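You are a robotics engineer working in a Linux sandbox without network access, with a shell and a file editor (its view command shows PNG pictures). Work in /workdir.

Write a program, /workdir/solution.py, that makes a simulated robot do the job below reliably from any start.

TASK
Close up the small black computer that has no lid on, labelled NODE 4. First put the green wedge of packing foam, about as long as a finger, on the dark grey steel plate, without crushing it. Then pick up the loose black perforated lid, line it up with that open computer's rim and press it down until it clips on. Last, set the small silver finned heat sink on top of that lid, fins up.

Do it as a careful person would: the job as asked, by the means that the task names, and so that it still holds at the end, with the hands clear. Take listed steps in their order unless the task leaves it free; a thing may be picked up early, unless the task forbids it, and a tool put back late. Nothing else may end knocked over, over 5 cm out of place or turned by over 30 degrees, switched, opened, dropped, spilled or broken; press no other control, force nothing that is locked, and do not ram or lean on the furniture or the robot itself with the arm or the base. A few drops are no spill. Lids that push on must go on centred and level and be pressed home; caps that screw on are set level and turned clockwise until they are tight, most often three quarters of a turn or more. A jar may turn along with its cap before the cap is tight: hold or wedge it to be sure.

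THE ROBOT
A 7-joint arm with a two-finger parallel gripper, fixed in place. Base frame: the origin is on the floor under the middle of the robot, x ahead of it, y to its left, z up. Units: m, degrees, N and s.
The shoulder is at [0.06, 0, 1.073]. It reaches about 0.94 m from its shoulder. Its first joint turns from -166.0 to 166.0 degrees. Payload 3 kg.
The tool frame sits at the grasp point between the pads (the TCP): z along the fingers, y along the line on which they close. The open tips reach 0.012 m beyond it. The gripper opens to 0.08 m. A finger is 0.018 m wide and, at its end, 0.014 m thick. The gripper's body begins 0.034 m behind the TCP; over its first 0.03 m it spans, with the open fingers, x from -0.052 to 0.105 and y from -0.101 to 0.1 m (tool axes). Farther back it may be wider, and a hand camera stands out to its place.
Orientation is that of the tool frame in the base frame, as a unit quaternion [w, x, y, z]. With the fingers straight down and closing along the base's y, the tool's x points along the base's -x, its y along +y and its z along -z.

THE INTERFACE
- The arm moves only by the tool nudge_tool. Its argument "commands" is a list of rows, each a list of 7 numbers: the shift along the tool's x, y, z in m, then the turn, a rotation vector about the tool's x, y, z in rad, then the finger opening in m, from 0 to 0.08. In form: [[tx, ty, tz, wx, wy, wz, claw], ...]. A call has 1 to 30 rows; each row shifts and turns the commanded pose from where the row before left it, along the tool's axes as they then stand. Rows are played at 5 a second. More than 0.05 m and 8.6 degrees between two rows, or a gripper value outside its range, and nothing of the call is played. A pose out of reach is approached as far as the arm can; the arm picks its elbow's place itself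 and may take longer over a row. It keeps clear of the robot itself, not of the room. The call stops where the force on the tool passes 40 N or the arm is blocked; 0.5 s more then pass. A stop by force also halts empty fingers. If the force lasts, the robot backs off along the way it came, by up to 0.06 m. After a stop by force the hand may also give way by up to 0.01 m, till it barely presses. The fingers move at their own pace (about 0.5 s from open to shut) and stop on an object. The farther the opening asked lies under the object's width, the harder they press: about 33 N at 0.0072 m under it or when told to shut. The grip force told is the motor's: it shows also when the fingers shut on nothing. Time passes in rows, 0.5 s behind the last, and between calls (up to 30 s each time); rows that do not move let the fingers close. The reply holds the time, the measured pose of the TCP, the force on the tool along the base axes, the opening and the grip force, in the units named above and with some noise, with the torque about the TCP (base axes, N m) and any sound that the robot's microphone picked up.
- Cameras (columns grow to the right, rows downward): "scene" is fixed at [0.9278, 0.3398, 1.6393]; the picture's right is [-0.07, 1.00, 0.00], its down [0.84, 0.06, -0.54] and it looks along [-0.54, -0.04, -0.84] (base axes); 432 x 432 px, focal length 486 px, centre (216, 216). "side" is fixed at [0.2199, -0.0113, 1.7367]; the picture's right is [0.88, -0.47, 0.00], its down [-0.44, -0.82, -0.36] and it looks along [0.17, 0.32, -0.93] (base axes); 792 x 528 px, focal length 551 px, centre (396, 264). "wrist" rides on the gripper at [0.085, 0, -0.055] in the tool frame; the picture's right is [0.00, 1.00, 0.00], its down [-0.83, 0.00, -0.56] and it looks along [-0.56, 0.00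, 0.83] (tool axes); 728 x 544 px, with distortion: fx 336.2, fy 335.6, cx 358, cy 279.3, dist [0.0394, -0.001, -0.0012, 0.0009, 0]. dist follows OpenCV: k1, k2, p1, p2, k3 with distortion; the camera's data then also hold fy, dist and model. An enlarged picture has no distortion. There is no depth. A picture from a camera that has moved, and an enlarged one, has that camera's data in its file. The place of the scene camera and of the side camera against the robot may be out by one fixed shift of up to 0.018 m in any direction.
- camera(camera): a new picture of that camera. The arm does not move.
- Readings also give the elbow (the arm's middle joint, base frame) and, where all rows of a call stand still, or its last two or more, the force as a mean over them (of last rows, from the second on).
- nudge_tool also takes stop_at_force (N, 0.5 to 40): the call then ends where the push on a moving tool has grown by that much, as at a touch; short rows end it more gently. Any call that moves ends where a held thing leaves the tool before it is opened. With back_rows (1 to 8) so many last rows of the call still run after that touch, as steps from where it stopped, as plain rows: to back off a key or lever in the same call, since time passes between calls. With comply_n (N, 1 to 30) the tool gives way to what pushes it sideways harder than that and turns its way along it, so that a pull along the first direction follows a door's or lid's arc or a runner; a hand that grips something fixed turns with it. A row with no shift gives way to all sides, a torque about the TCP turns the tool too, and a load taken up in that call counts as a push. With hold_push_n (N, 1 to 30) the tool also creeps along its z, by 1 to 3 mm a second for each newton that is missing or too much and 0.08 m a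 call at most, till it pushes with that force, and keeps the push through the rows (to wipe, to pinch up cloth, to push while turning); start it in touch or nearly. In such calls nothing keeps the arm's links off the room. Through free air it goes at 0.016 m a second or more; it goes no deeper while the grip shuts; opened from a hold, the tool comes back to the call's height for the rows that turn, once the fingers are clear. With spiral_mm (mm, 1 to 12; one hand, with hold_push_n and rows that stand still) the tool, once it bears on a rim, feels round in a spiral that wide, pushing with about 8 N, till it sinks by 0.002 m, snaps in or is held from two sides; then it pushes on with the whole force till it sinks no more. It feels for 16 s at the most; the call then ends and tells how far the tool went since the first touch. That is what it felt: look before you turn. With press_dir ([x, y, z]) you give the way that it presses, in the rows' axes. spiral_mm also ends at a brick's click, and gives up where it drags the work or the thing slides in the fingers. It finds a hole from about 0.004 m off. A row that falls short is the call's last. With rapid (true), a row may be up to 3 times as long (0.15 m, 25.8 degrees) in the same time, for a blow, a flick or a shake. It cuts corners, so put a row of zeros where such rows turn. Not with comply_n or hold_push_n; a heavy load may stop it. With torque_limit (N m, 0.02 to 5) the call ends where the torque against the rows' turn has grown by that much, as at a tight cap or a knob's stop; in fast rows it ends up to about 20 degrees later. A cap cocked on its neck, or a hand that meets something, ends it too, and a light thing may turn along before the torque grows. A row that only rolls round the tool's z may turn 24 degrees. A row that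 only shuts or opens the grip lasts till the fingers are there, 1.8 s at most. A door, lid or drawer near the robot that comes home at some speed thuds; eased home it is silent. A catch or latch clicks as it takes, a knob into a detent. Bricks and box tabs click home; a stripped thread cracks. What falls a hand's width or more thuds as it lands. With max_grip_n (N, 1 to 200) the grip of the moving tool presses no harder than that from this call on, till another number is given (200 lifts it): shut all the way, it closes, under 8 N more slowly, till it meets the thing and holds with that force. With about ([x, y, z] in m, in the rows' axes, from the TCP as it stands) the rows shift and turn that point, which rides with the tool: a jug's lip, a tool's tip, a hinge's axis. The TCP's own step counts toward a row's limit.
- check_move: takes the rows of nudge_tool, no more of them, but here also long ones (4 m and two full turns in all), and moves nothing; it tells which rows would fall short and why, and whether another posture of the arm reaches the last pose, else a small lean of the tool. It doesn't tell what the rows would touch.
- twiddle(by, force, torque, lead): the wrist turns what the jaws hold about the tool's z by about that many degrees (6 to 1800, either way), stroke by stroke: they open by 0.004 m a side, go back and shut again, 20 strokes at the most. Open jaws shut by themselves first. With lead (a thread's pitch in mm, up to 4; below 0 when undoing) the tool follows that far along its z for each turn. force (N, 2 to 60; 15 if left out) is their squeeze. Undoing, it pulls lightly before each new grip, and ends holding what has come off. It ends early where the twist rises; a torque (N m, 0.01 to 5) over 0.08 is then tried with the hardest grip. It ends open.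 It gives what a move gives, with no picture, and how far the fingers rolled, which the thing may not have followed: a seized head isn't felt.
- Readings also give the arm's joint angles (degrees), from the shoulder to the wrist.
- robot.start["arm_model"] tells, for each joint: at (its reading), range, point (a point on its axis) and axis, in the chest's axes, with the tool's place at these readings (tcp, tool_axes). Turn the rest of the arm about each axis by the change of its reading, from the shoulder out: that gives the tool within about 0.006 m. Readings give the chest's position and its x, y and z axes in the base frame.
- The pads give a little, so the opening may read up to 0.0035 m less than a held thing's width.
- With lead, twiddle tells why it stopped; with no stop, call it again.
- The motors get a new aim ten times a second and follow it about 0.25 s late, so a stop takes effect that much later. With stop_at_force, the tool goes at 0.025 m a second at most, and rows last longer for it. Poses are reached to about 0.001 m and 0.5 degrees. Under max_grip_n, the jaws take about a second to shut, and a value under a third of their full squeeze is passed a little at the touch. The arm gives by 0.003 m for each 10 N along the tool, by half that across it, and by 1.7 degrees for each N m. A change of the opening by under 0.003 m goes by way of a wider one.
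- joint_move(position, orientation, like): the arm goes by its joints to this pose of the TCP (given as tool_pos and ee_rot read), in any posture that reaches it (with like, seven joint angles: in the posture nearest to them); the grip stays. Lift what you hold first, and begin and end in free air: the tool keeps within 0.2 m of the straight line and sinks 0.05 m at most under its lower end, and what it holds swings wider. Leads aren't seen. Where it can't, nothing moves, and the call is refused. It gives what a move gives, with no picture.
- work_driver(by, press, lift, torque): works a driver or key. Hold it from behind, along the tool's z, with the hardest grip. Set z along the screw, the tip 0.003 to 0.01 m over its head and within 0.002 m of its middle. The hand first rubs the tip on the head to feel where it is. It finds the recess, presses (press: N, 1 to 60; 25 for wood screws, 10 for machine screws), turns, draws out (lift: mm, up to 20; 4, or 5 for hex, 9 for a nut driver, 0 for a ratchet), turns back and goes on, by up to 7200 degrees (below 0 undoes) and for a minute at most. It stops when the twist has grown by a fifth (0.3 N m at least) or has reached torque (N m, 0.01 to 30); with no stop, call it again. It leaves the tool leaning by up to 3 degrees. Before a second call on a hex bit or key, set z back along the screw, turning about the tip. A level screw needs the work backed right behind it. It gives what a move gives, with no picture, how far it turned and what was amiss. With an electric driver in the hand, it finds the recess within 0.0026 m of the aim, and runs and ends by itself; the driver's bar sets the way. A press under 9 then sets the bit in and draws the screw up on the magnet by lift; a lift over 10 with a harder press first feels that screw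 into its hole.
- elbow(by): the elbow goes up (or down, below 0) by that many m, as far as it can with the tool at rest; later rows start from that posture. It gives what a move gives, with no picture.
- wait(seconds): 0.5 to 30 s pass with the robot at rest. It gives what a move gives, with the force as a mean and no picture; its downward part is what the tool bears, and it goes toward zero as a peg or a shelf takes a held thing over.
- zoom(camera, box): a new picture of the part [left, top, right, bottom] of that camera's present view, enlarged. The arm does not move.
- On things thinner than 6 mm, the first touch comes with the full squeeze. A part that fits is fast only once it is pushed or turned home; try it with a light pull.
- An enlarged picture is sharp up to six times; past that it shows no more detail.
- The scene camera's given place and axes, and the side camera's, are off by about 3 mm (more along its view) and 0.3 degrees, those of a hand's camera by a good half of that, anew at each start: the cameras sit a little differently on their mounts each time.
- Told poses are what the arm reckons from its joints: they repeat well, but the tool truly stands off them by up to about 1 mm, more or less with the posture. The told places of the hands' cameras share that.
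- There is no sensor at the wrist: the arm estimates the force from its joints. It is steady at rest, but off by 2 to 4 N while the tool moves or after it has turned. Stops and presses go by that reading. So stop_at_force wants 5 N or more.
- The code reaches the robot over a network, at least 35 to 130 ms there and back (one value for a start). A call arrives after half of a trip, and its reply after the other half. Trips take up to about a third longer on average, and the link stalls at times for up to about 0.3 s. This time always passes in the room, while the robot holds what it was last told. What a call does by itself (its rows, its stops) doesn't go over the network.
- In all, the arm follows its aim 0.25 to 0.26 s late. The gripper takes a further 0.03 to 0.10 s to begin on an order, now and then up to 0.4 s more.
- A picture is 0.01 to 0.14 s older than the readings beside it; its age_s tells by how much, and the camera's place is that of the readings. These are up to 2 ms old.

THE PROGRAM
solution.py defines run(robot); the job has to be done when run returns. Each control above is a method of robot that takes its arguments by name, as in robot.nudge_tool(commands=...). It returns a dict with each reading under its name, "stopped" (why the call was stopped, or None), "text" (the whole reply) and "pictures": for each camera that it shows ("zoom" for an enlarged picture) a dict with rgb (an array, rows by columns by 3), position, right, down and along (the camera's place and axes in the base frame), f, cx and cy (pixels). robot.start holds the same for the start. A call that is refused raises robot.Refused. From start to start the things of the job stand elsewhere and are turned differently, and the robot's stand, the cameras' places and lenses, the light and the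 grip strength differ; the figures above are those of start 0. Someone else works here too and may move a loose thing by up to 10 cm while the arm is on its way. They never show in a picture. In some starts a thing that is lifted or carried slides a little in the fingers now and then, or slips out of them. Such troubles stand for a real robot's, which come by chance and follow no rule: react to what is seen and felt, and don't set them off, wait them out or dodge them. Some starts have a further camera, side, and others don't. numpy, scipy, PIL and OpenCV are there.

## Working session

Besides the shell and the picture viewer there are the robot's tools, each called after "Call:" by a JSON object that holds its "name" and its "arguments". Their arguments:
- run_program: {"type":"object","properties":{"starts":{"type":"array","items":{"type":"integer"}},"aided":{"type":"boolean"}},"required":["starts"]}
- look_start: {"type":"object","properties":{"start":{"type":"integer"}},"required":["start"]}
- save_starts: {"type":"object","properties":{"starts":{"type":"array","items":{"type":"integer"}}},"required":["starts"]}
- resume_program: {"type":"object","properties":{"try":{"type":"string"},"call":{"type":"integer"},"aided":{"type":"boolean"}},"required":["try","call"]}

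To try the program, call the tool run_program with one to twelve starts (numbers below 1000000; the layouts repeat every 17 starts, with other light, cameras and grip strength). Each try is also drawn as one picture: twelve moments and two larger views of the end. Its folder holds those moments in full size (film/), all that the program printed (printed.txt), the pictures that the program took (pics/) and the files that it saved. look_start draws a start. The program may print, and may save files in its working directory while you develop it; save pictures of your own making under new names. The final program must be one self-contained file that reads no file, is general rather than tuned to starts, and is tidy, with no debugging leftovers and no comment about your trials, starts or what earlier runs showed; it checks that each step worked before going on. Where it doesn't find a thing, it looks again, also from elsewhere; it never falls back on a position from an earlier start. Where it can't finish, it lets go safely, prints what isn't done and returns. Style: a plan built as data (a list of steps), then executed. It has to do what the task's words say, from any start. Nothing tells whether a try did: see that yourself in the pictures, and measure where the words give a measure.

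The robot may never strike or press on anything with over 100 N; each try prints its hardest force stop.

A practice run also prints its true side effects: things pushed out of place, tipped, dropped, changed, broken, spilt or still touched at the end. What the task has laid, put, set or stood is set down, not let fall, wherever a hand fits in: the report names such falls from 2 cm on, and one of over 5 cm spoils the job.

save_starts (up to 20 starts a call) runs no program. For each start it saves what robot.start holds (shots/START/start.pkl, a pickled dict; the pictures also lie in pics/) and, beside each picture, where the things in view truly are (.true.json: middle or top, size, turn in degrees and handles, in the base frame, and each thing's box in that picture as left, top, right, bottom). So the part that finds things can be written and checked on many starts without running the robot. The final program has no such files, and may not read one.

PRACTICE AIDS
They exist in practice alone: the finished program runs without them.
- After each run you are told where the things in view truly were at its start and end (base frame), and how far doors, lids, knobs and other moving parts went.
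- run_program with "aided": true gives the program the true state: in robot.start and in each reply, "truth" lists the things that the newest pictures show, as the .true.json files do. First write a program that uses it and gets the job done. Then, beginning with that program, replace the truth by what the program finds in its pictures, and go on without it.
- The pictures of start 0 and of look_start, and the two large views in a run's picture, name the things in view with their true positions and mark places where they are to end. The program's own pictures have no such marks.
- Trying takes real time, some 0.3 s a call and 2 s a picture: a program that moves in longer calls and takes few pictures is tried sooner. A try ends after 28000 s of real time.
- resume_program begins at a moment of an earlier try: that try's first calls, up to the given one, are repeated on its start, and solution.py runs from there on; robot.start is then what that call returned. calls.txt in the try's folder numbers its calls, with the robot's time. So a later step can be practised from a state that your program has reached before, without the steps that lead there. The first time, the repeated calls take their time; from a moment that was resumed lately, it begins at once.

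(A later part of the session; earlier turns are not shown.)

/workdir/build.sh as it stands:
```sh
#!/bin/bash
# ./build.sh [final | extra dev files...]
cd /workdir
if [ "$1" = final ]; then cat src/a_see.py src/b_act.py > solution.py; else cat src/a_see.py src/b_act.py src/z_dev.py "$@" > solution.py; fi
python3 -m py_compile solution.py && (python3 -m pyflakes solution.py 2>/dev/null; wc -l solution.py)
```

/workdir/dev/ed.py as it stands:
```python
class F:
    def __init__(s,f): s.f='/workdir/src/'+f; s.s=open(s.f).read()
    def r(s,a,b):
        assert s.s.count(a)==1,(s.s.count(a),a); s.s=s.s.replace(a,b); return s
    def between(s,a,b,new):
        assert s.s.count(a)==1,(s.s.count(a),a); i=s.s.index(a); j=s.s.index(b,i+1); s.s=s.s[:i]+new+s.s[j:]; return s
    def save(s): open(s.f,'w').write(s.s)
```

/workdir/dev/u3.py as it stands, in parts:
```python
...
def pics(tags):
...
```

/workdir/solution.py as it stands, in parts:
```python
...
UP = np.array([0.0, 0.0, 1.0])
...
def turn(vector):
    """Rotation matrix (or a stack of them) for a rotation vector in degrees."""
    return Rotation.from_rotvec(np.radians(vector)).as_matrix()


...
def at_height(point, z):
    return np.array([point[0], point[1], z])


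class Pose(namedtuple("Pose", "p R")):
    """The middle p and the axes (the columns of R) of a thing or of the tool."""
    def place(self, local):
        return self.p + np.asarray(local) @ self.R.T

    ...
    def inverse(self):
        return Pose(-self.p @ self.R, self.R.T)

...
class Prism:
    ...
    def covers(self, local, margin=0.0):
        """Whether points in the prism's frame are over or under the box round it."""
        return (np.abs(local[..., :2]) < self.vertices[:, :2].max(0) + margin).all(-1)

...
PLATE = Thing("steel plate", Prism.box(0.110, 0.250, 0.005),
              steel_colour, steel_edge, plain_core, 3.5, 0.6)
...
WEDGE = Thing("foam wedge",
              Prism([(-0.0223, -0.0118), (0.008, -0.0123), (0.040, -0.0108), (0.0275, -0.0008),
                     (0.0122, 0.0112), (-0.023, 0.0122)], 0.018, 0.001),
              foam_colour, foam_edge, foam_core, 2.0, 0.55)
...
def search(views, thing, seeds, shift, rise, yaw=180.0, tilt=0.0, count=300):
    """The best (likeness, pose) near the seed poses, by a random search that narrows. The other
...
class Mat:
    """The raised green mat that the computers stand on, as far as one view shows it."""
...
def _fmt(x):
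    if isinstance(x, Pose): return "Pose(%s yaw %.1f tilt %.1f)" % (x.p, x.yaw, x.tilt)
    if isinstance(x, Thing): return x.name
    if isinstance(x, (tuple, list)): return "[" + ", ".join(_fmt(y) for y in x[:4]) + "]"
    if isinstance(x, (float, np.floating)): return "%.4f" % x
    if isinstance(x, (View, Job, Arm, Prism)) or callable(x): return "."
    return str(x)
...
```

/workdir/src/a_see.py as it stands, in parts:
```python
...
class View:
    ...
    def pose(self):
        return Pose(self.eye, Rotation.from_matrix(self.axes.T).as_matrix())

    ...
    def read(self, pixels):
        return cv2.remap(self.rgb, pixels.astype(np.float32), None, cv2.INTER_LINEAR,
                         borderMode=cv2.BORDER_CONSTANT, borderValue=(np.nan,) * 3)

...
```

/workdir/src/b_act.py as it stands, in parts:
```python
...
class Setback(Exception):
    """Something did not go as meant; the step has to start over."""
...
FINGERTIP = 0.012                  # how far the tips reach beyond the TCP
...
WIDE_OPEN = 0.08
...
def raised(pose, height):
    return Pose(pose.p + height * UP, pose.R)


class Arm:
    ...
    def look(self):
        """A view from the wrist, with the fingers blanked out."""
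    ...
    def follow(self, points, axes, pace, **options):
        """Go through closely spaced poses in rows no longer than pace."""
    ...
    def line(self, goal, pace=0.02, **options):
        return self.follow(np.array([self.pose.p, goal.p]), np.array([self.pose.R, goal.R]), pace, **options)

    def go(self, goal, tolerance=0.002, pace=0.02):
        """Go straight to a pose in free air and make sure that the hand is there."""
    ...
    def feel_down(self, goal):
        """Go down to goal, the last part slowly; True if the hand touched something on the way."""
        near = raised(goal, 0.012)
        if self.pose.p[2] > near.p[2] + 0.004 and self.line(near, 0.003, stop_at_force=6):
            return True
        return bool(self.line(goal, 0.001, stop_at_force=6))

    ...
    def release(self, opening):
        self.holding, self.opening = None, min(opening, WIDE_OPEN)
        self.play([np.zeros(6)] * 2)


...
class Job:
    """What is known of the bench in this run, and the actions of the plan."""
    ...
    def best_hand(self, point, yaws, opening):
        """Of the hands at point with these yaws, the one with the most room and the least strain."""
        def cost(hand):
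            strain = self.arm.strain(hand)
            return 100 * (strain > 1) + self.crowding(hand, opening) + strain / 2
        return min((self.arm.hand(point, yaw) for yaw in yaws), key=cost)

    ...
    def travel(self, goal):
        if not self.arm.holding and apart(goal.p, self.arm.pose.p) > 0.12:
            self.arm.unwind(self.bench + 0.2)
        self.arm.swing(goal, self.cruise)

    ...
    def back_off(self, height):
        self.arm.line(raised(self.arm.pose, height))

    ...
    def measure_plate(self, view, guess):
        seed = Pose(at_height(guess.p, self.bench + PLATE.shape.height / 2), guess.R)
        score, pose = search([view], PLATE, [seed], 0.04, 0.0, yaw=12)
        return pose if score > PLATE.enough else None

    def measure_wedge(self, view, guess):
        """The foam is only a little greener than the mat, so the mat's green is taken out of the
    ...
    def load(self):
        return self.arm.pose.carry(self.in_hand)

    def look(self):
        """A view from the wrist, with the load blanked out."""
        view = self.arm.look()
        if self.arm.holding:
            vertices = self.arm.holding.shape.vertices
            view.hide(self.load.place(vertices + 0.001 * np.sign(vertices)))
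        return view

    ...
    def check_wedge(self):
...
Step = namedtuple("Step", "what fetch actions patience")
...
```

Call:
{"name": "run_program", "arguments": {"starts": [6,7,10,11,14,15,16], "aided": true}}

```text
start 6: the program ran to its end; ended at 129 s after 96 calls; force stops 0; side effects: none; picture: runs/021_start6/film.png
truly, at the start (base frame, m): foam wedge middle [0.696, 0.34, 0.835], turned -91.0 degrees; steel plate middle [0.335, 0.125, 0.782], turned 120.0 degrees; studded computer middle [0.71, 0.333, 0.817], turned 87.0 degrees; heat sink middle [0.584, 0.537, 0.785], turned -51.0 degrees; black computer lid middle [0.43, 0.3, 0.782], turned -90.0 degrees; router power plug middle [0.672, 0.41, 0.813], turned -92.0 degrees; adapter lead plug middle [0.751, 0.296, 0.813], turned 87.0 degrees; mini router middle [0.711, 0.427, 0.817], turned -92.0 degrees
truly, at the end (base frame, m): foam wedge middle [0.338, 0.132, 0.794], turned -93.0 degrees; steel plate middle [0.335, 0.125, 0.782], turned 120.0 degrees; studded computer middle [0.711, 0.333, 0.817], turned 87.0 degrees; heat sink middle [0.711, 0.329, 0.838], turned -3.0 degrees; black computer lid middle [0.711, 0.333, 0.831], turned -93.0 degrees; router power plug middle [0.673, 0.41, 0.813], turned -92.0 degrees; mini router middle [0.711, 0.427, 0.817], turned -92.0 degrees; adapter lead plug middle [0.752, 0.296, 0.813], turned 87.0 degrees; node 3 power button middle [0.7, 0.468, 0.82], slid to -0.0 (shut 0.0, open 0.001)
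truly, parts that move: node 2 cooling fan turns from 0 (shut) to 360 (open) degrees: -0 at the start, -0 to -0 on the way, -0 at the end; router reset button slides from 0 (shut) to 1 (open) mm: -0 at the start, -0 to -0 on the way, -0 at the end; node 4 power button slides from 0 (shut) to 1 (open) mm: -0 at the start, -0 to -0 on the way, -0 at the end; node 3 power button slides from 0 (shut) to 1 (open) mm: -0 at the start, -0 to -0 on the way, -0 at the end
Done: the wedge is on the plate, the lid is clipped on and the heat sink stands on it.
clock 125.5 calls 94 bench 0.7789 lens [-0.9325  3.0864  1.3798]

start 7: the program ran to its end; ended at 121 s after 83 calls; force stops 0; side effects: none; picture: runs/021_start7/film.png
truly, at the start (base frame, m): foam wedge middle [0.21, 0.746, 0.835], turned -1.0 degrees; steel plate middle [0.532, 0.355, 0.782], turned 153.0 degrees; studded computer middle [0.217, 0.76, 0.817], turned 177.0 degrees; heat sink middle [0.177, 0.368, 0.785], turned -17.0 degrees; black computer lid middle [0.25, 0.48, 0.782], turned 0.0 degrees
truly, at the end (base frame, m): foam wedge middle [0.531, 0.363, 0.794], turned -60.0 degrees; steel plate middle [0.532, 0.355, 0.782], turned 153.0 degrees; studded computer middle [0.217, 0.761, 0.817], turned 177.0 degrees; heat sink middle [0.22, 0.76, 0.838], turned 87.0 degrees; black computer lid middle [0.217, 0.761, 0.831], turned -3.0 degrees; router power plug middle [0.14, 0.722, 0.813], turned -2.0 degrees; mini router middle [0.123, 0.761, 0.817], turned -2.0 degrees
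truly, parts that move: node 2 cooling fan turns from 0 (shut) to 360 (open) degrees: -0 at the start, -0 to -0 on the way, -0 at the end; node 3 power button slides from 0 (shut) to 1 (open) mm: -0 at the start, -0 to -0 on the way, -0 at the end; node 4 power button slides from 0 (shut) to 1 (open) mm: -0 at the start, -0 to -0 on the way, -0 at the end; router reset button slides from 0 (shut) to 1 (open) mm: -0 at the start, -0 to -0 on the way, -0 at the end
Done: the wedge is on the plate, the lid is clipped on and the heat sink stands on it.
clock 119.1 calls 81 bench 0.7805 lens [ 3.9626 -1.6043 -0.7582]

start 10: the program ran to its end; ended at 117 s after 81 calls; force stops 0; side effects: none; picture: runs/021_start10/film.png
truly, at the start (base frame, m): foam wedge middle [0.696, 0.29, 0.835], turned -91.0 degrees; steel plate middle [0.424, -0.003, 0.782], turned 10.0 degrees; studded computer middle [0.71, 0.283, 0.817], turned 87.0 degrees; heat sink middle [0.394, 0.618, 0.785], turned 154.0 degrees; black computer lid middle [0.43, 0.25, 0.782], turned -90.0 degrees; torn card scrap middle [0.758, 0.046, 0.783], its own corners [[0.752, 0.084, 0.783], [0.721, 0.04, 0.791], [0.769, 0.011, 0.786], [0.798, 0.054, 0.784]], 100% lying open
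truly, at the end (base frame, m): foam wedge middle [0.431, -0.008, 0.794], turned 157.0 degrees; steel plate middle [0.424, -0.003, 0.782], turned 10.0 degrees; studded computer middle [0.71, 0.283, 0.817], turned 87.0 degrees; heat sink middle [0.711, 0.281, 0.838], turned 177.0 degrees; black computer lid middle [0.71, 0.283, 0.831], turned -93.0 degrees; router power plug middle [0.672, 0.36, 0.813], turned -92.0 degrees; mini router middle [0.711, 0.377, 0.817], turned -92.0 degrees; adapter lead plug middle [0.751, 0.246, 0.813], turned 87.0 degrees; black computer lid middle [0.72, 0.465, 0.831], turned 88.0 degrees
truly, parts that move: node 4 power button slides from 0 (shut) to 1 (open) mm: -0 at the start, -0 to -0 on the way, -0 at the end; node 2 cooling fan turns from 0 (shut) to 360 (open) degrees: -0 at the start, -0 to -0 on the way, -0 at the end; router reset button slides from 0 (shut) to 1 (open) mm: -0 at the start, -0 to -0 on the way, -0 at the end; node 3 power button slides from 0 (shut) to 1 (open) mm: -0 at the start, -0 to -0 on the way, -0 at the end
Done: the wedge is on the plate, the lid is clipped on and the heat sink stands on it.
clock 113.8 calls 79 bench 0.7790 lens [-2.3273 -1.162   2.2266]

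start 11: the program ran to its end; ended at 153 s after 121 calls; force stops 0; side effects: foam wedge tipped; picture: runs/021_start11/film.png
truly, at the start (base frame, m): foam wedge middle [0.39, -0.696, 0.835], turned 179.0 degrees; steel plate middle [-0.004, -0.581, 0.782], turned -158.0 degrees; studded computer middle [0.383, -0.71, 0.817], turned -3.0 degrees; heat sink middle [0.282, -0.487, 0.785], turned 48.0 degrees; black computer lid middle [0.35, -0.43, 0.782], turned -180.0 degrees; node 4 power button middle [0.336, -0.689, 0.82], slid to -0.0 (shut 0.0, open 0.001)
truly, at the end (base frame, m): foam wedge middle [0.001, -0.58, 0.802], turned -157.0 degrees; steel plate middle [-0.004, -0.581, 0.782], turned -158.0 degrees; studded computer middle [0.383, -0.711, 0.817], turned -2.0 degrees; heat sink middle [0.379, -0.712, 0.838], turned 89.0 degrees; black computer lid middle [0.383, -0.711, 0.831], turned 178.0 degrees; router power plug middle [0.46, -0.672, 0.813], turned 178.0 degrees
truly, parts that move: node 4 power button slides from 0 (shut) to 1 (open) mm: -0 at the start, -0 to -0 on the way, -0 at the end; node 3 power button slides from 0 (shut) to 1 (open) mm: -0 at the start, -0 to -0 on the way, -0 at the end; node 2 cooling fan turns from 0 (shut) to 360 (open) degrees: -0 at the start, -0 to -0 on the way, -0 at the end; router reset button slides from 0 (shut) to 1 (open) mm: -0 at the start, -0 to -0 on the way, -0 at the end
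Setback while trying to put the foam wedge on the steel plate: the fingers lost their hold on the foam wedge
Done: the wedge is on the plate, the lid is clipped on and the heat sink stands on it.
clock 150.0 calls 119 bench 0.7800 lens [-0.8062 -0.4536 -1.254 ]

start 14: the program ran to its end; ended at 132 s after 106 calls; force stops 0; side effects: none; picture: runs/021_start14/film.png
truly, at the start (base frame, m): foam wedge middle [0.696, 0.34, 0.835], turned -91.0 degrees; steel plate middle [0.49, 0.022, 0.782], turned -90.0 degrees; studded computer middle [0.71, 0.333, 0.817], turned 87.0 degrees; heat sink middle [0.426, 0.208, 0.785], turned 4.0 degrees; black computer lid middle [0.43, 0.3, 0.782], turned -90.0 degrees; torn card scrap middle [0.758, 0.096, 0.783], its own corners [[0.752, 0.134, 0.783], [0.721, 0.09, 0.791], [0.769, 0.061, 0.786], [0.798, 0.104, 0.784]], 100% lying open
truly, at the end (base frame, m): foam wedge middle [0.496, 0.027, 0.794], turned -124.0 degrees; steel plate middle [0.49, 0.022, 0.782], turned -90.0 degrees; studded computer middle [0.711, 0.333, 0.817], turned 87.0 degrees; heat sink middle [0.71, 0.338, 0.838], turned -3.0 degrees; black computer lid middle [0.711, 0.333, 0.83], turned -93.0 degrees; foam crumb middle [0.523, 0.229, 0.781], turned -127.0 degrees; router power plug middle [0.672, 0.41, 0.813], turned -92.0 degrees; mini router middle [0.711, 0.427, 0.817], turned -92.0 degrees; adapter lead plug middle [0.752, 0.297, 0.813], turned 87.0 degrees
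truly, parts that move: node 4 power button slides from 0 (shut) to 1 (open) mm: -0 at the start, -0 to -0 on the way, -0 at the end; node 2 cooling fan turns from 0 (shut) to 360 (open) degrees: -0 at the start, -0 to -0 on the way, -0 at the end; router reset button slides from 0 (shut) to 1 (open) mm: -0 at the start, -0 to -0 on the way, -0 at the end; node 3 power button slides from 0 (shut) to 1 (open) mm: -0 at the start, -0 to -0 on the way, -0 at the end
Done: the wedge is on the plate, the lid is clipped on and the heat sink stands on it.
clock 128.9 calls 104 bench 0.7801 lens [-0.1594 -0.2348  0.7696]

start 15: the program ran to its end; ended at 131 s after 86 calls; force stops 0; side effects: none; picture: runs/021_start15/film.png
truly, at the start (base frame, m): foam wedge middle [0.696, 0.34, 0.835], turned -91.0 degrees; steel plate middle [0.466, -0.007, 0.782], turned -159.0 degrees; studded computer middle [0.71, 0.333, 0.817], turned 87.0 degrees; heat sink middle [0.578, 0.379, 0.785], turned -94.0 degrees; black computer lid middle [0.43, 0.3, 0.782], turned -90.0 degrees; torn card scrap middle [0.758, 0.096, 0.783], its own corners [[0.752, 0.134, 0.783], [0.721, 0.09, 0.791], [0.769, 0.061, 0.786], [0.798, 0.104, 0.784]], 100% lying open; node 4 power button middle [0.689, 0.286, 0.82], slid to -0.0 (shut 0.0, open 0.001); memory card middle [0.708, 0.291, 0.809], turned 177.0 degrees; dark foam shaving middle [0.791, 0.171, 0.781], turned -90.0 degrees; adapter lead middle [0.832, 0.105, 0.793]; adapter lead plug middle [0.751, 0.296, 0.813], turned 87.0 degrees
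truly, at the end (base frame, m): foam wedge middle [0.472, -0.012, 0.794], turned 168.0 degrees; steel plate middle [0.466, -0.007, 0.782], turned -159.0 degrees; studded computer middle [0.711, 0.333, 0.817], turned 87.0 degrees; heat sink middle [0.711, 0.329, 0.838], turned -3.0 degrees; black computer lid middle [0.711, 0.333, 0.831], turned -93.0 degrees; node 4 power button middle [0.69, 0.286, 0.82], slid to -0.0 (shut 0.0, open 0.001); router power plug middle [0.672, 0.41, 0.813], turned -92.0 degrees; memory card middle [0.709, 0.291, 0.809], turned 177.0 degrees; mini router middle [0.711, 0.427, 0.817], turned -92.0 degrees; adapter lead plug middle [0.752, 0.296, 0.813], turned 87.0 degrees
truly, parts that move: node 4 power button slides from 0 (shut) to 1 (open) mm: -0 at the start, -0 to -0 on the way, -0 at the end; router reset button slides from 0 (shut) to 1 (open) mm: -0 at the start, -0 to -0 on the way, -0 at the end; node 2 cooling fan turns from 0 (shut) to 360 (open) degrees: -0 at the start, -0 to -0 on the way, -0 at the end; node 3 power button slides from 0 (shut) to 1 (open) mm: -0 at the start, -0 to -0 on the way, -0 at the end
Done: the wedge is on the plate, the lid is clipped on and the heat sink stands on it.
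clock 127.8 calls 84 bench 0.7806 lens [-0.2085 -0.7667 -1.8208]

start 16: the program ran to its end; ended at 126 s after 90 calls; force stops 0; side effects: none; picture: runs/021_start16/film.png
truly, at the start (base frame, m): foam wedge middle [0.535, 0.591, 0.835], turned -46.0 degrees; steel plate middle [0.542, 0.123, 0.782], turned 42.0 degrees; studded computer middle [0.55, 0.596, 0.817], turned 132.0 degrees; heat sink middle [0.173, 0.393, 0.785], turned -114.0 degrees; black computer lid middle [0.375, 0.375, 0.782], turned -45.0 degrees; router power plug middle [0.468, 0.624, 0.813], turned -47.0 degrees; router reset button middle [0.51, 0.647, 0.819], slid to -0.0 (shut 0.0, open 0.001); mini router middle [0.484, 0.663, 0.817], turned -47.0 degrees
truly, at the end (base frame, m): foam wedge middle [0.548, 0.122, 0.794], turned -169.0 degrees; steel plate middle [0.542, 0.123, 0.782], turned 42.0 degrees; studded computer middle [0.549, 0.596, 0.817], turned 132.0 degrees; heat sink middle [0.55, 0.596, 0.838], turned -138.0 degrees; black computer lid middle [0.549, 0.596, 0.831], turned -48.0 degrees; router power plug middle [0.469, 0.624, 0.813], turned -47.0 degrees; mini router middle [0.484, 0.663, 0.817], turned -47.0 degrees
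truly, parts that move: router reset button slides from 0 (shut) to 1 (open) mm: -0 at the start, -0 to -0 on the way, -0 at the end; node 2 cooling fan turns from 0 (shut) to 360 (open) degrees: -0 at the start, -0 to -0 on the way, -0 at the end; node 4 power button slides from 0 (shut) to 1 (open) mm: -0 at the start, -0 to -0 on the way, -0 at the end; node 3 power button slides from 0 (shut) to 1 (open) mm: -0 at the start, -0 to -0 on the way, -0 at the end
Done: the wedge is on the plate, the lid is clipped on and the heat sink stands on it.
clock 123.6 calls 88 bench 0.7801 lens [-0.6102 -1.4975  0.1754]
```

```bash
cd /workdir && dev/lg 021_start11 1 200 | grep -v '^search\|^refine' | sed -n 18,66p | cut -c1-165; for s in 6 7 10 14 15 16; do dev/lg 021_start$s 1 200 | grep -A4 "max_grip_n': 3" | cut -c1-165; done
```

```text
 #17 19.2 2 [0.3819,-0.6948,0.879] F [1.6,0.8,-1.4] w 0.08 0.1 
 #18 20.4 2 [0.3809,-0.695,0.8791] F [1.5,1.4,-1.8] w 0.0421 0.0 
 #19 22.7 9 S6 [0.3813,-0.6954,0.8567] F [0.2,-0.2,1.1] w 0.0421 0.0 
 #20 25.9 13 S6 [0.3811,-0.6954,0.8449] F [-2.5,-0.6,-1.5] w 0.0421 0.1 
 #21 28.6 1 {'max_grip_n': 3} [0.3816,-0.6953,0.8447] F [-2.5,-0.4,-2.1] w 0.0226 1.5 W=[0.391,-0.697,0.835,177.0,13.0]
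 #22 30.2 3 [0.382,-0.6954,0.8449] F [-2.3,-0.5,-2.1] w 0.0222 1.5 W=[0.391,-0.696,0.835,177.0,13.0]
 #23 31.8 4 [0.3821,-0.695,0.866] F [-0.1,-1.5,-2.2] w 0.0117 0.0 LEFT W=[0.382,-0.7,0.833,155.0,42.0]
!! Setback('the fingers lost their hold on the foam wedge')
== recover
 #24 32.5 1 [0.382,-0.695,0.866] F [-0.2,-1.4,-2.3] w 0.0 0.0 
 #25 33.3 1 [0.3821,-0.695,0.866] F [-0.3,-1.3,-2.2] w 0.0 0.1 
 #26 34.0 1 [0.3821,-0.695,0.866] F [-0.4,-1.3,-2.2] w 0.0 0.0 
 #27 35.2 2 [0.3821,-0.695,0.866] F [-0.4,-1.4,-2.2] w 0.0148 0.0 
 #28 36.1 2 [0.3821,-0.695,0.866] F [-0.3,-1.3,-2.2] w 0.0148 0.1 
== pick_wedge
 #29 37.3 3 [0.3808,-0.6953,0.9178] F [-1.3,-0.3,-2.0] w 0.08 0.0 
measure_wedge -> ([ 0.3718 -0.7018 0.8446] yaw 1.5 tilt 85.2)
 #31 40.2 6 [0.3716,-0.7014,0.8887] F [-2.4,-1.1,0.1] w 0.08 0.0 
measure_wedge -> ([ 0.374 -0.6976 0.8368] yaw 1.2 tilt 13.0)
 #33 42.2 2 [0.3742,-0.6975,0.8886] F [-3.0,-0.8,-0.6] w 0.08 0.0 
 #34 46.3 2 [0.3743,-0.6975,0.8887] F [-3.0,-1.1,-0.8] w 0.0433 0.1 
 #35 49.4 13 S6 [0.3745,-0.6975,0.8541] F [2.1,-0.2,0.2] w 0.0413 0.1 
 #36 52.6 13 S6 [0.3746,-0.6977,0.8422] F [-2.2,-0.2,1.3] w 0.0413 0.1 
 #37 54.9 1 {'max_grip_n': 3} [0.3745,-0.6979,0.8416] F [-1.7,-1.1,0.9] w 0.0152 2.0 W=[0.38,-0.698,0.832,180.0,88.0] C=[0.383,-0.711,0.817,-2.0,0.0]
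 #38 56.6 3 [0.3744,-0.6981,0.8423] F [-1.6,-1.1,0.9] w 0.0113 5.4 W=[0.38,-0.698,0.83,-179.0,90.0]
 #39 57.9 4 [0.3747,-0.698,0.868] F [-1.6,1.5,0.3] w 0.0125 3.8 W=[0.381,-0.698,0.855,-179.0,90.0]
== lay_wedge
 #40 60.2 8 [0.3889,-0.5199,0.8313] F [-1.2,1.3,-1.7] w 0.0125 3.3 W=[0.395,-0.519,0.818,-179.0,90.0]
 #41 64.0 15 [-0.0092,-0.567,0.8507] F [-0.8,1.2,-0.3] w 0.0125 4.1 W=[-0.004,-0.565,0.838,-157.0,90.0]
 #43 65.3 3 [-0.0057,-0.5819,0.8143] F [0.3,1.9,3.5] w 0.0129 3.9 W=[0.0,-0.579,0.802,-157.0,89.0]
 #44 67.7 17 S6 [-0.0046,-0.5819,0.8089] F [-0.5,-1.4,2.6] w 0.0125 4.0 TOUCH W=[0.001,-0.58,0.803,-157.0,90.0]
 #45 68.8 2 [-0.0044,-0.5813,0.8085] F [-0.7,-1.2,0.6] w 0.0347 0.0 W=[0.001,-0.58,0.802,-157.0,90.0]
 #46 70.4 5 [-0.0044,-0.5816,0.8735] F [0.0,-1.1,-0.5] w 0.0347 0.0 
== check_wedge
 #47 71.6 2 [-0.0044,-0.5816,0.8734] F [-0.2,-1.5,-0.5] w 0.08 0.0 
measure_wedge -> ([ 0.0077 -0.5759 0.8007] yaw -153.4 tilt 80.8)
== pick_lid
 #49 'scene'}
 #50 'side'}
 #51 77.7 15 [0.3465,-0.4273,0.8812] F [-0.8,0.4,-0.2] w 0.08 0.0 
measure_lid -> ([ 0.3493 -0.43 0.7828] yaw 0.1 tilt 0.6)
 #53 79.6 4 [0.3493,-0.4297,0.8147] F [-1.6,0.6,0.4] w 0.08 0.1 
measure_lid -> ([ 0.3495 -0.4306 0.7818] yaw 0.1 tilt 0.2)
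 #55 81.1 2 [0.3495,-0.4308,0.8148] F [-2.2,0.7,0.9] w 0.08 0.0 
 #56 83.0 7 S6 [0.3498,-0.4306,0.798] F [2.3,-0.3,0.2] w 0.08 0.1 
 #57 85.5 13 S6 [0.3494,-0.4307,0.7923] F [-1.9,-1.5,0.1] w 0.08 0.0 TOUCH 
 #58 87.0 1 {'max_grip_n': 200} [0.3494,-0.4306,0.7922] F [-1.9,-1.4,-0.2] w 0.0659 24.6 L=[0.35,-0.43,0.782,180.0,0.0]
 #59 88.1 3 [0.3494,-0.4306,0.7922] F [-1.8,-1.4,0.2] w 0.0659 24.9 
 #60 89.7 5 [0.3502,-0.431,0.825] F [-1.4,0.7,-2.3] w 0.0659 25.3 L=[0.35,-0.431,0.815,180.0,0.0]
 #21 29.3 1 {'max_grip_n': 3} [0.6953,0.3322,0.8437] F [-2.4,1.1,-0.1] w 0.0216 0.4 W=[0.698,0.34,0.836,-93.0,11.0]
 #22 31.0 3 [0.6953,0.3322,0.8438] F [-1.7,2.3,0.0] w 0.0209 1.8 W=[0.698,0.34,0.837,-93.0,12.0]
 #23 32.4 4 [0.695,0.3325,0.8651] F [-3.2,2.0,-0.2] w 0.0204 1.2 W=[0.697,0.34,0.858,-93.0,12.0]
== lay_wedge
 #24 34.5 8 [0.5218,0.3425,0.8277] F [0.4,0.3,0.7] w 0.0202 1.0 W=[0.524,0.35,0.82,-93.0,12.0]
 #22 31.1 1 {'max_grip_n': 3} [0.2179,0.7446,0.8443] F [1.0,-0.2,1.5] w 0.0227 10.1 W=[0.21,0.747,0.835,-3.0,11.0]
 #23 32.8 3 [0.2178,0.7446,0.8444] F [1.2,-0.9,1.2] w 0.0174 1.8 W=[0.21,0.747,0.836,-3.0,12.0]
 #24 34.2 4 [0.2176,0.7444,0.8664] F [0.6,-0.3,-1.0] w 0.0176 2.8 W=[0.21,0.747,0.857,-3.0,12.0]
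== lay_wedge
 #25 36.4 8 [0.2086,0.5701,0.8305] F [1.4,0.8,0.7] w 0.0176 3.2 W=[0.201,0.573,0.822,-3.0,12.0]
 #21 28.0 1 {'max_grip_n': 3} [0.6944,0.2817,0.845] F [0.9,0.5,0.7] w 0.0211 0.3 W=[0.696,0.29,0.836,-91.0,9.0]
 #22 29.1 3 [0.6944,0.2817,0.845] F [0.6,0.5,0.6] w 0.0205 1.3 
 #23 30.4 4 [0.6943,0.2818,0.8664] F [0.9,1.6,0.0] w 0.0205 0.7 W=[0.696,0.29,0.857,-91.0,9.0]
== lay_wedge
 #24 32.6 8 [0.5055,0.293,0.8274] F [0.4,-0.6,1.1] w 0.0205 1.0 W=[0.507,0.301,0.818,-91.0,9.0]
 #21 29.3 1 {'max_grip_n': 3} [0.6948,0.3332,0.8445] F [-0.6,-1.4,-1.2] w 0.0195 7.0 W=[0.698,0.341,0.836,-93.0,11.0]
 #22 31.0 3 [0.6951,0.3334,0.8449] F [0.6,-1.2,-0.2] w 0.0168 4.2 W=[0.698,0.341,0.835,-92.0,12.0]
 #23 32.5 4 [0.6941,0.3335,0.8664] F [0.3,-0.2,-2.0] w 0.0172 4.4 W=[0.697,0.341,0.856,-92.0,12.0]
== lay_wedge
 #24 34.7 8 [0.5207,0.3433,0.8287] F [-0.1,-1.6,-1.3] w 0.0172 5.0 W=[0.524,0.351,0.818,-92.0,12.0]
 #21 27.9 1 {'max_grip_n': 3} [0.6949,0.3324,0.8446] F [-0.2,0.2,-0.9] w 0.0224 2.1 W=[0.698,0.339,0.836,-92.0,15.0]
 #22 29.6 3 [0.6949,0.3324,0.8446] F [-0.1,0.2,-1.2] w 0.0185 2.2 W=[0.698,0.339,0.836,-92.0,14.0]
 #23 31.0 4 [0.6951,0.3321,0.8659] F [-0.1,0.7,-2.1] w 0.0185 2.6 W=[0.698,0.339,0.858,-92.0,14.0]
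== lay_wedge
 #24 33.2 8 [0.5257,0.3407,0.8297] F [0.5,0.8,-0.6] w 0.0185 1.6 W=[0.529,0.348,0.822,-92.0,14.0]
 #21 28.7 1 {'max_grip_n': 3} [0.5371,0.5832,0.8443] F [1.0,0.0,-0.4] w 0.0244 1.2 W=[0.535,0.59,0.835,-46.0,13.0]
 #22 30.4 3 [0.5372,0.583,0.8444] F [0.8,0.4,-0.7] w 0.0205 1.6 W=[0.535,0.59,0.835,-46.0,12.0]
 #23 31.8 4 [0.5374,0.5827,0.8708] F [0.5,-0.7,-2.1] w 0.0208 2.0 W=[0.535,0.589,0.861,-46.0,12.0]
== lay_wedge
 #24 34.0 8 [0.4092,0.4668,0.8344] F [1.1,-0.3,-0.3] w 0.0198 1.0 W=[0.407,0.474,0.823,-46.0,8.0]
```

```bash
cd /workdir/dev && cat > res.py <<'EOF'
"""python3 dev/res.py RUN call first_step [extra.py...] : build solution.py for resume_program"""
import sys,json,pickle,subprocess,glob,numpy as np
run,call,step=sys.argv[1],int(sys.argv[2]),int(sys.argv[3]); d='/workdir/runs/'+run
J=pickle.load(open(d+'/job.pkl','rb')); P=[p for p in json.load(open(d+'/pics.json')) if p['n']<=call][-1]
side=bool(glob.glob(d+'/pics/*side.png'))
open('/tmp/res.py','w').write(f'''
def dev_setup(r):
    r.start["arm_model"]={{"point":[[0.06,0,0]]}}
    r.start["pictures"]={{c: r.r.camera(camera=c)["pictures"][c] for c in {['scene','wrist']+['side']*side}}}
_i0=Job.__init__
def _i1(s,r):
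    _i0(s,r); s.bench={J['bench']}; s.case=Pose(np.array({J['case'][0].tolist()}),np.array({J['case'][1].tolist()})); s.middle=np.array({J['middle'].tolist()})
    s.mat=Mat.__new__(Mat); s.mat.outline=np.array({J['mat'].tolist()}); s.arm.lens_shift=np.array({P['lens']}); s.arm.cast={P['cast']}
    _P={P['S'].get('P')}
    if _P: s.last_seen[PLATE.name]=Pose(np.array(_P[:3]),turn(_P[3]*UP))
    s.arm.opening=min(s.arm.width,0.08)
    if 'dev_job' in globals(): dev_job(s)
Job.__init__=_i1
_S.update({{k:np.array(v) for k,v in {P['S']}.items()}})
PLAN=PLAN[{step}:]
''')
subprocess.run(['/workdir/build.sh','/tmp/res.py']+sys.argv[4:])
EOF
cat > /tmp/e.py <<'EOF'
from ed import F
f=F('b_act.py')
f.between('''    def check_wedge(self''','''    # ---- the lid''','''    def check_wedge(self):
        """It must lie wholly on the plate, and the same way up as it was found."""
        self.arm.release(WIDE_OPEN)
        view = self.look()
        wedge = self.measure_wedge(view, self.last_seen[WEDGE.name])
        plate = self.measure_plate(view, self.last_seen[PLATE.name])
        if not (wedge and plate):
            raise Setback("the foam wedge is not to be seen on the plate")
        if not PLATE.shape.covers(plate.inverse().place(wedge.place(WEDGE.shape.vertices))).all():
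            raise Setback("the foam wedge is not wholly on the plate")

    def roll_wedge(self, wedge, way):
        """Tip the wedge over that way, a quarter turn about its length, with one fingertip."""
        arm = self.arm
        corners = wedge.place(WEDGE.shape.vertices) - wedge.p
        width, height = np.ptp(corners @ way), np.ptp(corners[:, 2])
        pivot = wedge.p + (width * way - height * UP) / 2
        arc = pivot + turn(np.outer(np.linspace(0, 70, 15), np.cross(UP, way))) @ ((height - 0.006) * UP - width * way)
        points = np.r_[[arc[0] - 0.012 * way], arc + 0.002 * way] - WIDE_OPEN / 2 * way + FINGERTIP * UP
        hand = self.best_hand(points[0], wedge.yaw + np.array([0, 180]), WIDE_OPEN)
        self.travel(raised(hand, 0.025))
        arm.feel_down(hand)
        arm.follow(points, np.array([hand.R] * len(points)), 0.003, stop_at_force=8)
        self.back_off(0.06)

''')
f.save()
EOF
python3 - < /tmp/e.py
cat > /tmp/x.py <<'EOF'
def _tw():
    r=_J['robot'].r.camera(camera='wrist'); return [t for t in r['truth'] if t['name']=='foam wedge'][0]
def _exp(job):
    a=job.arm; a.release(0.08); g=Pose(_S['W'][:3],turn((_S['W'][3]+214)*UP)); way0=None
    for k in range(6):
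        vs=[]
        for aside in (0,90):
            job.travel(job.best_hand(at_height(g.p,0.87),g.yaw+aside+np.array([0,180]),0.08)); v=job.look(); vs.append(v)
            w=job.measure_wedge(v,g); print(k,aside,_fmt(w),w and w.R[2].round(2))
            g=w or g
        fits=[search(vs,WEDGE,[Pose(at_height(g.p,job.bench+0.005+(0.012 if r%180 else 0.009)),turn((r,0,0)))],0.008,0.001,count=400) for r in (0,90,180,270)]
        print('  both',[round(float(s),3) for s,_ in fits]); w=max(fits,key=lambda e:e[0])[1]
        t=_tw(); print('  true',t['centre'],t['yaw'],t['tilt'],'est',_fmt(w))
        way=np.cross(UP,w.R[:,0]); way0=way if way0 is None else way0
        way=way*np.sign(way@way0)*(1,-1,-1,-1,1,1)[k]
        if k<5: job.roll_wedge(w,way); g=Pose(w.p+0.02*way,w.R)
PLAN=[Step('x',None,[_exp],1)]
EOF
cd .. && python3 dev/res.py 021_start11 46 0 /tmp/x.py; sed -n 44,50p runs/021_start11/calls.txt | cut -c1-120
```

```text
1385 solution.py
44 67.7 s nudge_tool
45 68.8 s nudge_tool
46 70.4 s nudge_tool
47 71.6 s nudge_tool
48 71.6 s camera
49 72.9 s camera
50 73.5 s camera
```

Call:
{"name": "resume_program", "arguments": {"try": "021_start11", "call": 46, "aided": true}}

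```text
start 11: the program ran to its end; ended at 200 s after 61 calls; force stops 0; side effects: foam wedge tipped; picture: runs/022_start11/film.png
truly, at the start (base frame, m): foam wedge middle [0.39, -0.696, 0.835], turned 179.0 degrees; steel plate middle [-0.004, -0.581, 0.782], turned -158.0 degrees; studded computer middle [0.383, -0.71, 0.817], turned -3.0 degrees; heat sink middle [0.282, -0.487, 0.785], turned 48.0 degrees; black computer lid middle [0.35, -0.43, 0.782], turned -180.0 degrees; node 4 power button middle [0.336, -0.689, 0.82], slid to -0.0 (shut 0.0, open 0.001)
truly, at the end (base frame, m): foam wedge middle [-0.001, -0.579, 0.802], turned -158.0 degrees; steel plate middle [-0.004, -0.581, 0.782], turned -158.0 degrees; studded computer middle [0.383, -0.711, 0.817], turned -2.0 degrees; heat sink middle [0.282, -0.487, 0.785], turned 48.0 degrees; black computer lid middle [0.35, -0.43, 0.782], turned -180.0 degrees
truly, parts that move: node 4 power button slides from 0 (shut) to 1 (open) mm: -0 at the start, -0 to -0 on the way, -0 at the end; node 2 cooling fan turns from 0 (shut) to 360 (open) degrees: -0 at the start, -0 to -0 on the way, -0 at the end
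0 0 Pose([-0.0027 -0.5793  0.8008] yaw 24.9 tilt 84.6) [-0.03 -1.    0.09]
0 90 Pose([-0.0034 -0.5825  0.7957] yaw 28.0 tilt 80.9) [ 0.04 -0.99  0.16]
  both [0.664, 0.588, 0.531, 0.961]
  true [0.001, -0.58, 0.802] -157.0 90 est Pose([-0.004  -0.5804  0.7986] yaw 24.0 tilt 90.0)
1 0 Pose([-0.0024 -0.5678  0.795 ] yaw -157.4 tilt 77.8) [ 0.01 -0.98  0.21]
1 90 Pose([-0.0103 -0.5694  0.7957] yaw 25.4 tilt 86.4) [ 0.03 -1.    0.06]
  both [0.585, 0.649, 0.603, 0.948]
  true [-0.006, -0.567, 0.802] -157.0 90 est Pose([-0.0103 -0.5691  0.7966] yaw 22.8 tilt 90.0)
2 0 Pose([-0.0066 -0.5769  0.7924] yaw 21.9 tilt 83.1) [ 0.11 -0.99 -0.12]
2 90 Pose([-0.0071 -0.5773  0.7963] yaw 21.8 tilt 86.7) [-0.04 -1.    0.06]
  both [0.577, 0.614, 0.565, 0.899]
  true [-0.002, -0.575, 0.802] -157.0 90 est Pose([-0.0069 -0.5772  0.797 ] yaw 23.6 tilt 90.0)
3 0 Pose([-0.0033 -0.5872  0.7944] yaw 21.9 tilt 84.9) [ 0.04 -1.   -0.09]
3 90 Pose([-0.0023 -0.5871  0.7962] yaw 28.0 tilt 86.7) [ 0.1  -0.99  0.06]
  both [0.54, 0.623, 0.557, 0.93]
  true [0.002, -0.585, 0.802] -157.0 90 est Pose([-0.0026 -0.5869  0.7965] yaw 23.9 tilt 90.0)
4 0 Pose([ 0.0131 -0.5926  0.8007] yaw -158.3 tilt 84.9) [ 0.17  0.98 -0.09]
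4 90 Pose([ 0.002  -0.5982  0.7957] yaw 22.0 tilt 88.3) [-0.07 -1.    0.03]
  both [0.528, 0.673, 0.56, 0.922]
  true [0.007, -0.596, 0.802] -156.0 90 est Pose([ 0.0019 -0.5973  0.797 ] yaw 24.3 tilt 90.0)
5 0 Pose([-0.0067 -0.581   0.7916] yaw 24.0 tilt 78.4) [ 0.22 -0.95  0.2 ]
5 90 Pose([-0.0059 -0.5809  0.7974] yaw 22.4 tilt 88.6) [ 0.01 -1.    0.02]
  both [0.586, 0.641, 0.586, 0.947]
  true [-0.001, -0.579, 0.802] -158.0 90 est Pose([-0.0064 -0.5815  0.7966] yaw 22.8 tilt 90.0)
Done: the wedge is on the plate, the lid is clipped on and the heat sink stands on it.
clock 193.2 calls 50 bench 0.7800 lens [-0.8062 -0.4536 -1.254 ]
```

```bash
cd /workdir && cat > /tmp/x.py <<'EOF'
def _tw():
    r=_J['robot'].r.camera(camera='wrist'); return [t for t in r['truth'] if t['name']=='foam wedge'][0]
def _roll(self,wedge,way,mode,par):
    arm=self.arm
    corners = wedge.place(WEDGE.shape.vertices) - wedge.p
    width, height = np.ptp(corners @ way), np.ptp(corners[:, 2])
    pivot = at_height(wedge.p + width * way / 2, self.bench+0.005)
    if mode=='push':
        pts=np.array([pivot+(height-0.004)*UP-(width+0.012)*way, pivot+(height-0.001)*UP+0.008*way]); pace=par
        pts=pts-0.04*way
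    elif mode=='far':   # far finger's inner edge on top, par from the far edge
        v=(height-0.002)*UP-par*way
        arc=pivot+turn(np.outer(np.linspace(0,55,12),np.cross(UP,way)))@v
        pts=np.r_[[arc[0]+0.006*UP],arc,[arc[-1]+0.02*way]]-0.04*way; pace=0.003
    if mode=='push': pts=pts+0.08*way
    pts=pts+FINGERTIP*UP
    hand=self.best_hand(pts[0],wedge.yaw+np.array([0,180]),0.08)
    self.travel(raised(hand,0.025)); arm.go(hand)
    arm.follow(pts,np.array([hand.R]*len(pts)),pace)
    self.back_off(0.06)
def _exp(job):
    a=job.arm; a.release(0.08); g=Pose(_S['W'][:3],turn((_S['W'][3]+214)*UP)); way0=None
    for k,m in enumerate([('push',0.003),('push',0.01),('push',0.02),('far',0.006),('far',0.006),None]):
        vs=[]
        for aside in (90,0):
            job.travel(job.best_hand(at_height(g.p,0.87),g.yaw+aside+np.array([0,180]),0.08)); v=job.look(); vs.append(v)
            g=job.measure_wedge(v,g) or g
        fits=[search(vs,WEDGE,[Pose(at_height(g.p,job.bench+0.005+(0.012 if r%180 else 0.009)),turn((r,0,0)))],0.008,0.001,count=400) for r in (0,90,180,270)]
        w=max(fits,key=lambda e:e[0])[1]
        t=_tw(); print([round(float(s),2) for s,_ in fits],'true',t['centre'],t['yaw'],t['tilt'],'next',m)
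        way=np.cross(UP,w.R[:,0]); way=way*np.sign(way@(_S['P'][:3]-w.p))
        if m: _roll(job,w,way,*m); g=Pose(w.p+0.02*way,w.R)
PLAN=[Step('x',None,[_exp],1)]
EOF
python3 dev/res.py 021_start11 46 0 /tmp/x.py
```

```text
1401 solution.py
```

Call:
{"name": "resume_program", "arguments": {"try": "021_start11", "call": 46, "aided": true}}

```text
start 11: the program ran to its end; ended at 165 s after 56 calls; force stops 0; side effects: foam wedge tipped; picture: runs/023_start11/film.png
truly, at the start (base frame, m): foam wedge middle [0.39, -0.696, 0.835], turned 179.0 degrees; steel plate middle [-0.004, -0.581, 0.782], turned -158.0 degrees; studded computer middle [0.383, -0.71, 0.817], turned -3.0 degrees; heat sink middle [0.282, -0.487, 0.785], turned 48.0 degrees; black computer lid middle [0.35, -0.43, 0.782], turned -180.0 degrees; node 4 power button middle [0.336, -0.689, 0.82], slid to -0.0 (shut 0.0, open 0.001)
truly, at the end (base frame, m): foam wedge middle [0.02, -0.618, 0.802], turned -170.0 degrees; steel plate middle [-0.004, -0.581, 0.782], turned -158.0 degrees; studded computer middle [0.383, -0.711, 0.817], turned -2.0 degrees; heat sink middle [0.282, -0.487, 0.785], turned 48.0 degrees; black computer lid middle [0.35, -0.43, 0.782], turned -180.0 degrees
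truly, parts that move: node 4 power button slides from 0 (shut) to 1 (open) mm: -0 at the start, -0 to -0 on the way, -0 at the end; node 2 cooling fan turns from 0 (shut) to 360 (open) degrees: -0 at the start, -0 to -0 on the way, -0 at the end
[0.56, 0.68, 0.49, 0.94] true [0.001, -0.58, 0.802] -157.0 90 next ('push', 0.003)
[0.58, 0.64, 0.56, 0.89] true [-0.01, -0.557, 0.802] -157.0 90 next ('push', 0.01)
[0.57, 0.62, 0.6, 0.95] true [-0.001, -0.579, 0.802] -154.0 90 next ('push', 0.02)
[0.6, 0.68, 0.54, 0.97] true [0.019, -0.612, 0.802] -167.0 90 next ('far', 0.006)
[0.57, 0.63, 0.56, 0.98] true [0.019, -0.614, 0.802] -168.0 90 next ('far', 0.006)
[0.58, 0.65, 0.55, 0.98] true [0.02, -0.618, 0.802] -170.0 90 next None
Done: the wedge is on the plate, the lid is clipped on and the heat sink stands on it.
clock 160.2 calls 45 bench 0.7800 lens [-0.8062 -0.4536 -1.254 ]
```

```bash
cd /workdir && python3 - <<'EOF'
import glob,numpy as np
from PIL import Image
F=sorted(glob.glob('runs/023_start11/pics/*wrist.png')); print(len(F),F[:4])
ims=[Image.open(f).crop((204,120,524,400)).resize((480,420),Image.LANCZOS) for f in F[-3:-1]]
Image.fromarray(np.hstack(ims)).save('pics/a.png')
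EOF
dev/lg 023_start11 1 200 | grep -v '^search\|^refine\|^meas' | sed -n 24,36p | cut -c1-165
```

```text
20 ['runs/023_start11/pics/061_wrist.png', 'runs/023_start11/pics/065_wrist.png', 'runs/023_start11/pics/068_wrist.png', 'runs/023_start11/pics/069_wrist.png']
 #31 129.2 3 [0.0221,-0.6488,0.8253] F [-1.2,0.0,-0.5] w 0.08 0.1 
 #32 133.4 18 [0.0124,-0.6102,0.8148] F [-2.2,-1.1,-0.3] w 0.08 0.1 W=[0.019,-0.614,0.802,-168.0,90.0]
 #33 134.9 5 [0.0126,-0.6102,0.8747] F [-0.4,0.4,-1.3] w 0.08 0.2 
 #34 138.6 14 [0.0084,-0.5939,0.8696] F [-2.9,-0.5,-0.8] w 0.08 0.0 
 #36 142.6 14 [0.0138,-0.6149,0.871] F [-3.3,0.0,-1.9] w 0.08 0.1 
 #38 145.9 3 [0.0208,-0.6513,0.8507] F [-0.9,0.4,-0.6] w 0.08 0.1 
 #39 147.0 3 [0.0214,-0.6518,0.8258] F [-0.4,-1.3,0.0] w 0.08 0.1 
 #40 151.2 18 [0.0135,-0.6124,0.8147] F [-0.3,0.1,0.1] w 0.08 0.2 W=[0.02,-0.618,0.802,-170.0,90.0]
 #41 152.7 5 [0.0133,-0.6115,0.8749] F [-1.5,-0.1,-1.4] w 0.08 0.1 
 #42 156.1 14 [0.0096,-0.5963,0.8693] F [-3.2,0.6,-1.1] w 0.08 0.2 
 #44 160.2 14 [0.0147,-0.6191,0.8701] F [-1.0,0.2,-0.8] w 0.08 0.1 
 #46 164.5 9 [0.0274,-0.4489,1.1001] F [-1.3,-0.5,-0.7] w 0.08 0.1 
```

View /workdir/pics/a.png

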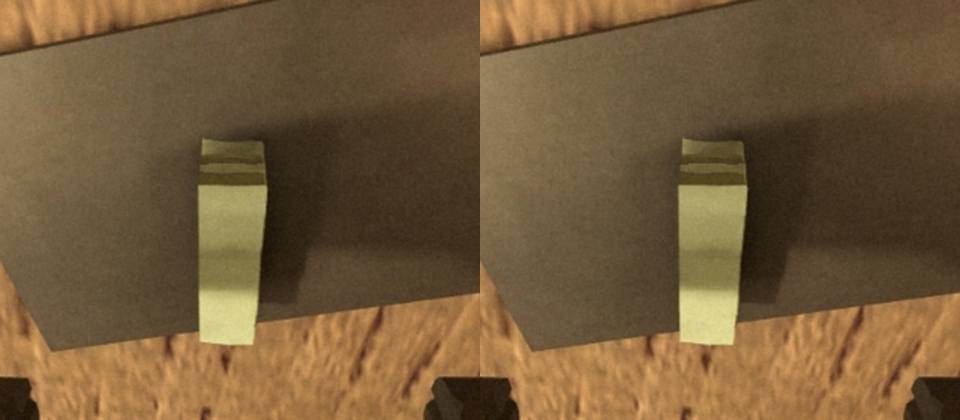

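```bash
cd /workdir && cat > /tmp/x.py <<'EOF'
def _tw():
    r=_J['robot'].r.camera(camera='wrist'); return [t for t in r['truth'] if t['name']=='foam wedge'][0]
def _roll(self,wedge,way,path):
    arm=self.arm
    corners = wedge.place(WEDGE.shape.vertices) - wedge.p
    width, height = np.ptp(corners @ way), np.ptp(corners[:, 2])
    near = at_height(wedge.p - width * way / 2, self.bench+0.005)
    pts=np.array([near+(a*way+h*UP)/1000 for a,h in path])+0.04*way+FINGERTIP*UP
    hand=self.best_hand(pts[0],wedge.yaw+np.array([0,180]),0.08)
    self.travel(raised(hand,0.025)); arm.go(hand); W0=_S['W'].copy(); out=[]
    for p in pts[1:]:
        arm.line(Pose(p,hand.R),0.002); t=arm.pose.p-0.04*way-FINGERTIP*UP-near
        out.append('(%.0f,%.0f)%.0f/%.0f'%(t@way*1000,t[2]*1000,(_S['W'][:3]-W0[:3])@way*1000,_S['W'][4]))
    print(' '.join(out))
    self.back_off(0.06)
def _exp(job):
    a=job.arm; a.release(0.08); g=Pose(_S['W'][:3],turn((_S['W'][3]+214)*UP)); way0=None
    A=[(-10,12),(0,12),(4,12),(7,15),(10,18),(13,20),(16,22),(20,23),(24,24),(30,24)]
    B=[(-10,6),(0,6),(4,6),(7,8),(10,10),(13,12),(16,14),(20,16),(24,18),(28,20),(32,22),(36,24),(40,26),(44,27)]
    for k,m in enumerate([A,B,B,None]):
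        vs=[]
        for aside in (90,0):
            job.travel(job.best_hand(at_height(g.p,0.87),g.yaw+aside+np.array([0,180]),0.08)); v=job.look(); vs.append(v)
            g=job.measure_wedge(v,g) or g
        fits=[search(vs,WEDGE,[Pose(at_height(g.p,job.bench+0.005+(0.012 if r%180 else 0.009)),turn((r,0,0)))],0.008,0.001,count=400) for r in (0,90,180,270)]
        w=max(fits,key=lambda e:e[0])[1]
        t=_tw(); print([round(float(s),2) for s,_ in fits],'true',t['centre'],t['yaw'],t['tilt'])
        way=np.cross(UP,w.R[:,0]); way=way*np.sign(way@(_S['P'][:3]-w.p))
        if m: _roll(job,w,way,m); g=Pose(w.p+0.02*way,w.R)
PLAN=[Step('x',None,[_exp],1)]
EOF
python3 dev/res.py 021_start11 46 0 /tmp/x.py
```

```text
1398 solution.py
```

Call:
{"name": "resume_program", "arguments": {"try": "021_start11", "call": 46, "aided": true}}

```text
start 11: the program ran to its end; ended at 171 s after 70 calls; force stops 0; side effects: foam wedge tipped; picture: runs/024_start11/film.png
truly, at the start (base frame, m): foam wedge middle [0.39, -0.696, 0.835], turned 179.0 degrees; steel plate middle [-0.004, -0.581, 0.782], turned -158.0 degrees; studded computer middle [0.383, -0.71, 0.817], turned -3.0 degrees; heat sink middle [0.282, -0.487, 0.785], turned 48.0 degrees; black computer lid middle [0.35, -0.43, 0.782], turned -180.0 degrees; node 4 power button middle [0.336, -0.689, 0.82], slid to -0.0 (shut 0.0, open 0.001)
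truly, at the end (base frame, m): foam wedge middle [-0.01, -0.56, 0.802], turned -158.0 degrees; steel plate middle [-0.004, -0.581, 0.782], turned -158.0 degrees; studded computer middle [0.383, -0.711, 0.817], turned -2.0 degrees; heat sink middle [0.282, -0.487, 0.785], turned 48.0 degrees; black computer lid middle [0.35, -0.43, 0.782], turned -180.0 degrees
truly, parts that move: node 4 power button slides from 0 (shut) to 1 (open) mm: -0 at the start, -0 to -0 on the way, -0 at the end
[0.61, 0.69, 0.55, 0.92] true [0.001, -0.58, 0.802] -157.0 90
(-0,12)0/90 (4,12)4/90 (7,15)8/90 (9,18)10/90 (14,20)15/90 (16,22)16/90 (20,24)21/90 (24,24)24/90 (30,24)25/90
[0.57, 0.64, 0.57, 0.96] true [-0.009, -0.557, 0.802] -157.0 90
(0,7)0/90 (3,5)3/90 (7,8)6/90 (10,11)9/90 (13,12)13/90 (16,14)16/90 (20,16)19/90 (24,18)23/90 (28,19)28/90 (32,23)31/87 (36,23)35/87 (40,27)38/79 (44,26)41/68
[0.56, 0.65, 0.57, 0.96] true [0.003, -0.587, 0.802] -156.0 90
(-1,6)0/90 (4,6)4/90 (7,8)8/90 (10,10)10/90 (13,12)13/90 (16,14)17/90 (20,15)20/90 (24,19)25/90 (28,21)29/90 (32,22)33/90 (36,24)35/97 (40,26)39/106 (44,27)42/116
[0.59, 0.67, 0.59, 0.95] true [-0.01, -0.56, 0.802] -158.0 90
Done: the wedge is on the plate, the lid is clipped on and the heat sink stands on it.
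clock 166.4 calls 61 bench 0.7800 lens [-0.8062 -0.4536 -1.254 ]
```

```bash
cd /workdir && python3 - <<'EOF'
s=open('/tmp/x.py').read()
s=s.replace("def _roll(self,wedge,way,path):","def _roll(self,wedge,way,path,sg):").replace("+0.04*way+FING","+sg*0.04*way+FING").replace("arm.pose.p-0.04*way","arm.pose.p-sg*0.04*way")
i=s.index("    A=["); j=s.index("        vs=[]")
s=s[:i]+'''    W=lambda h:([(6,30),(6,h),(10,h),(14,h),(18,h),(22,h),(26,h),(30,h),(36,h),(48,h)],-1)
    R=([(-10,19),(4,20),(12,21),(20,22),(28,23),(36,24),(44,25),(52,26)],1)
    for k,m in enumerate([W(21),W(19),R,W(14),None]):
'''+s[j:]
s=s.replace("_roll(job,w,way,m)","_roll(job,w,way,*m)").replace("        if m: _roll","        if m and k==3 and w.tilt>45: m=R\n        if m and w.tilt<45: m=W(15)\n        if m: _roll")
open('/tmp/x.py','w').write(s)
EOF
python3 dev/res.py 021_start11 46 0 /tmp/x.py
```

```text
1400 solution.py
```

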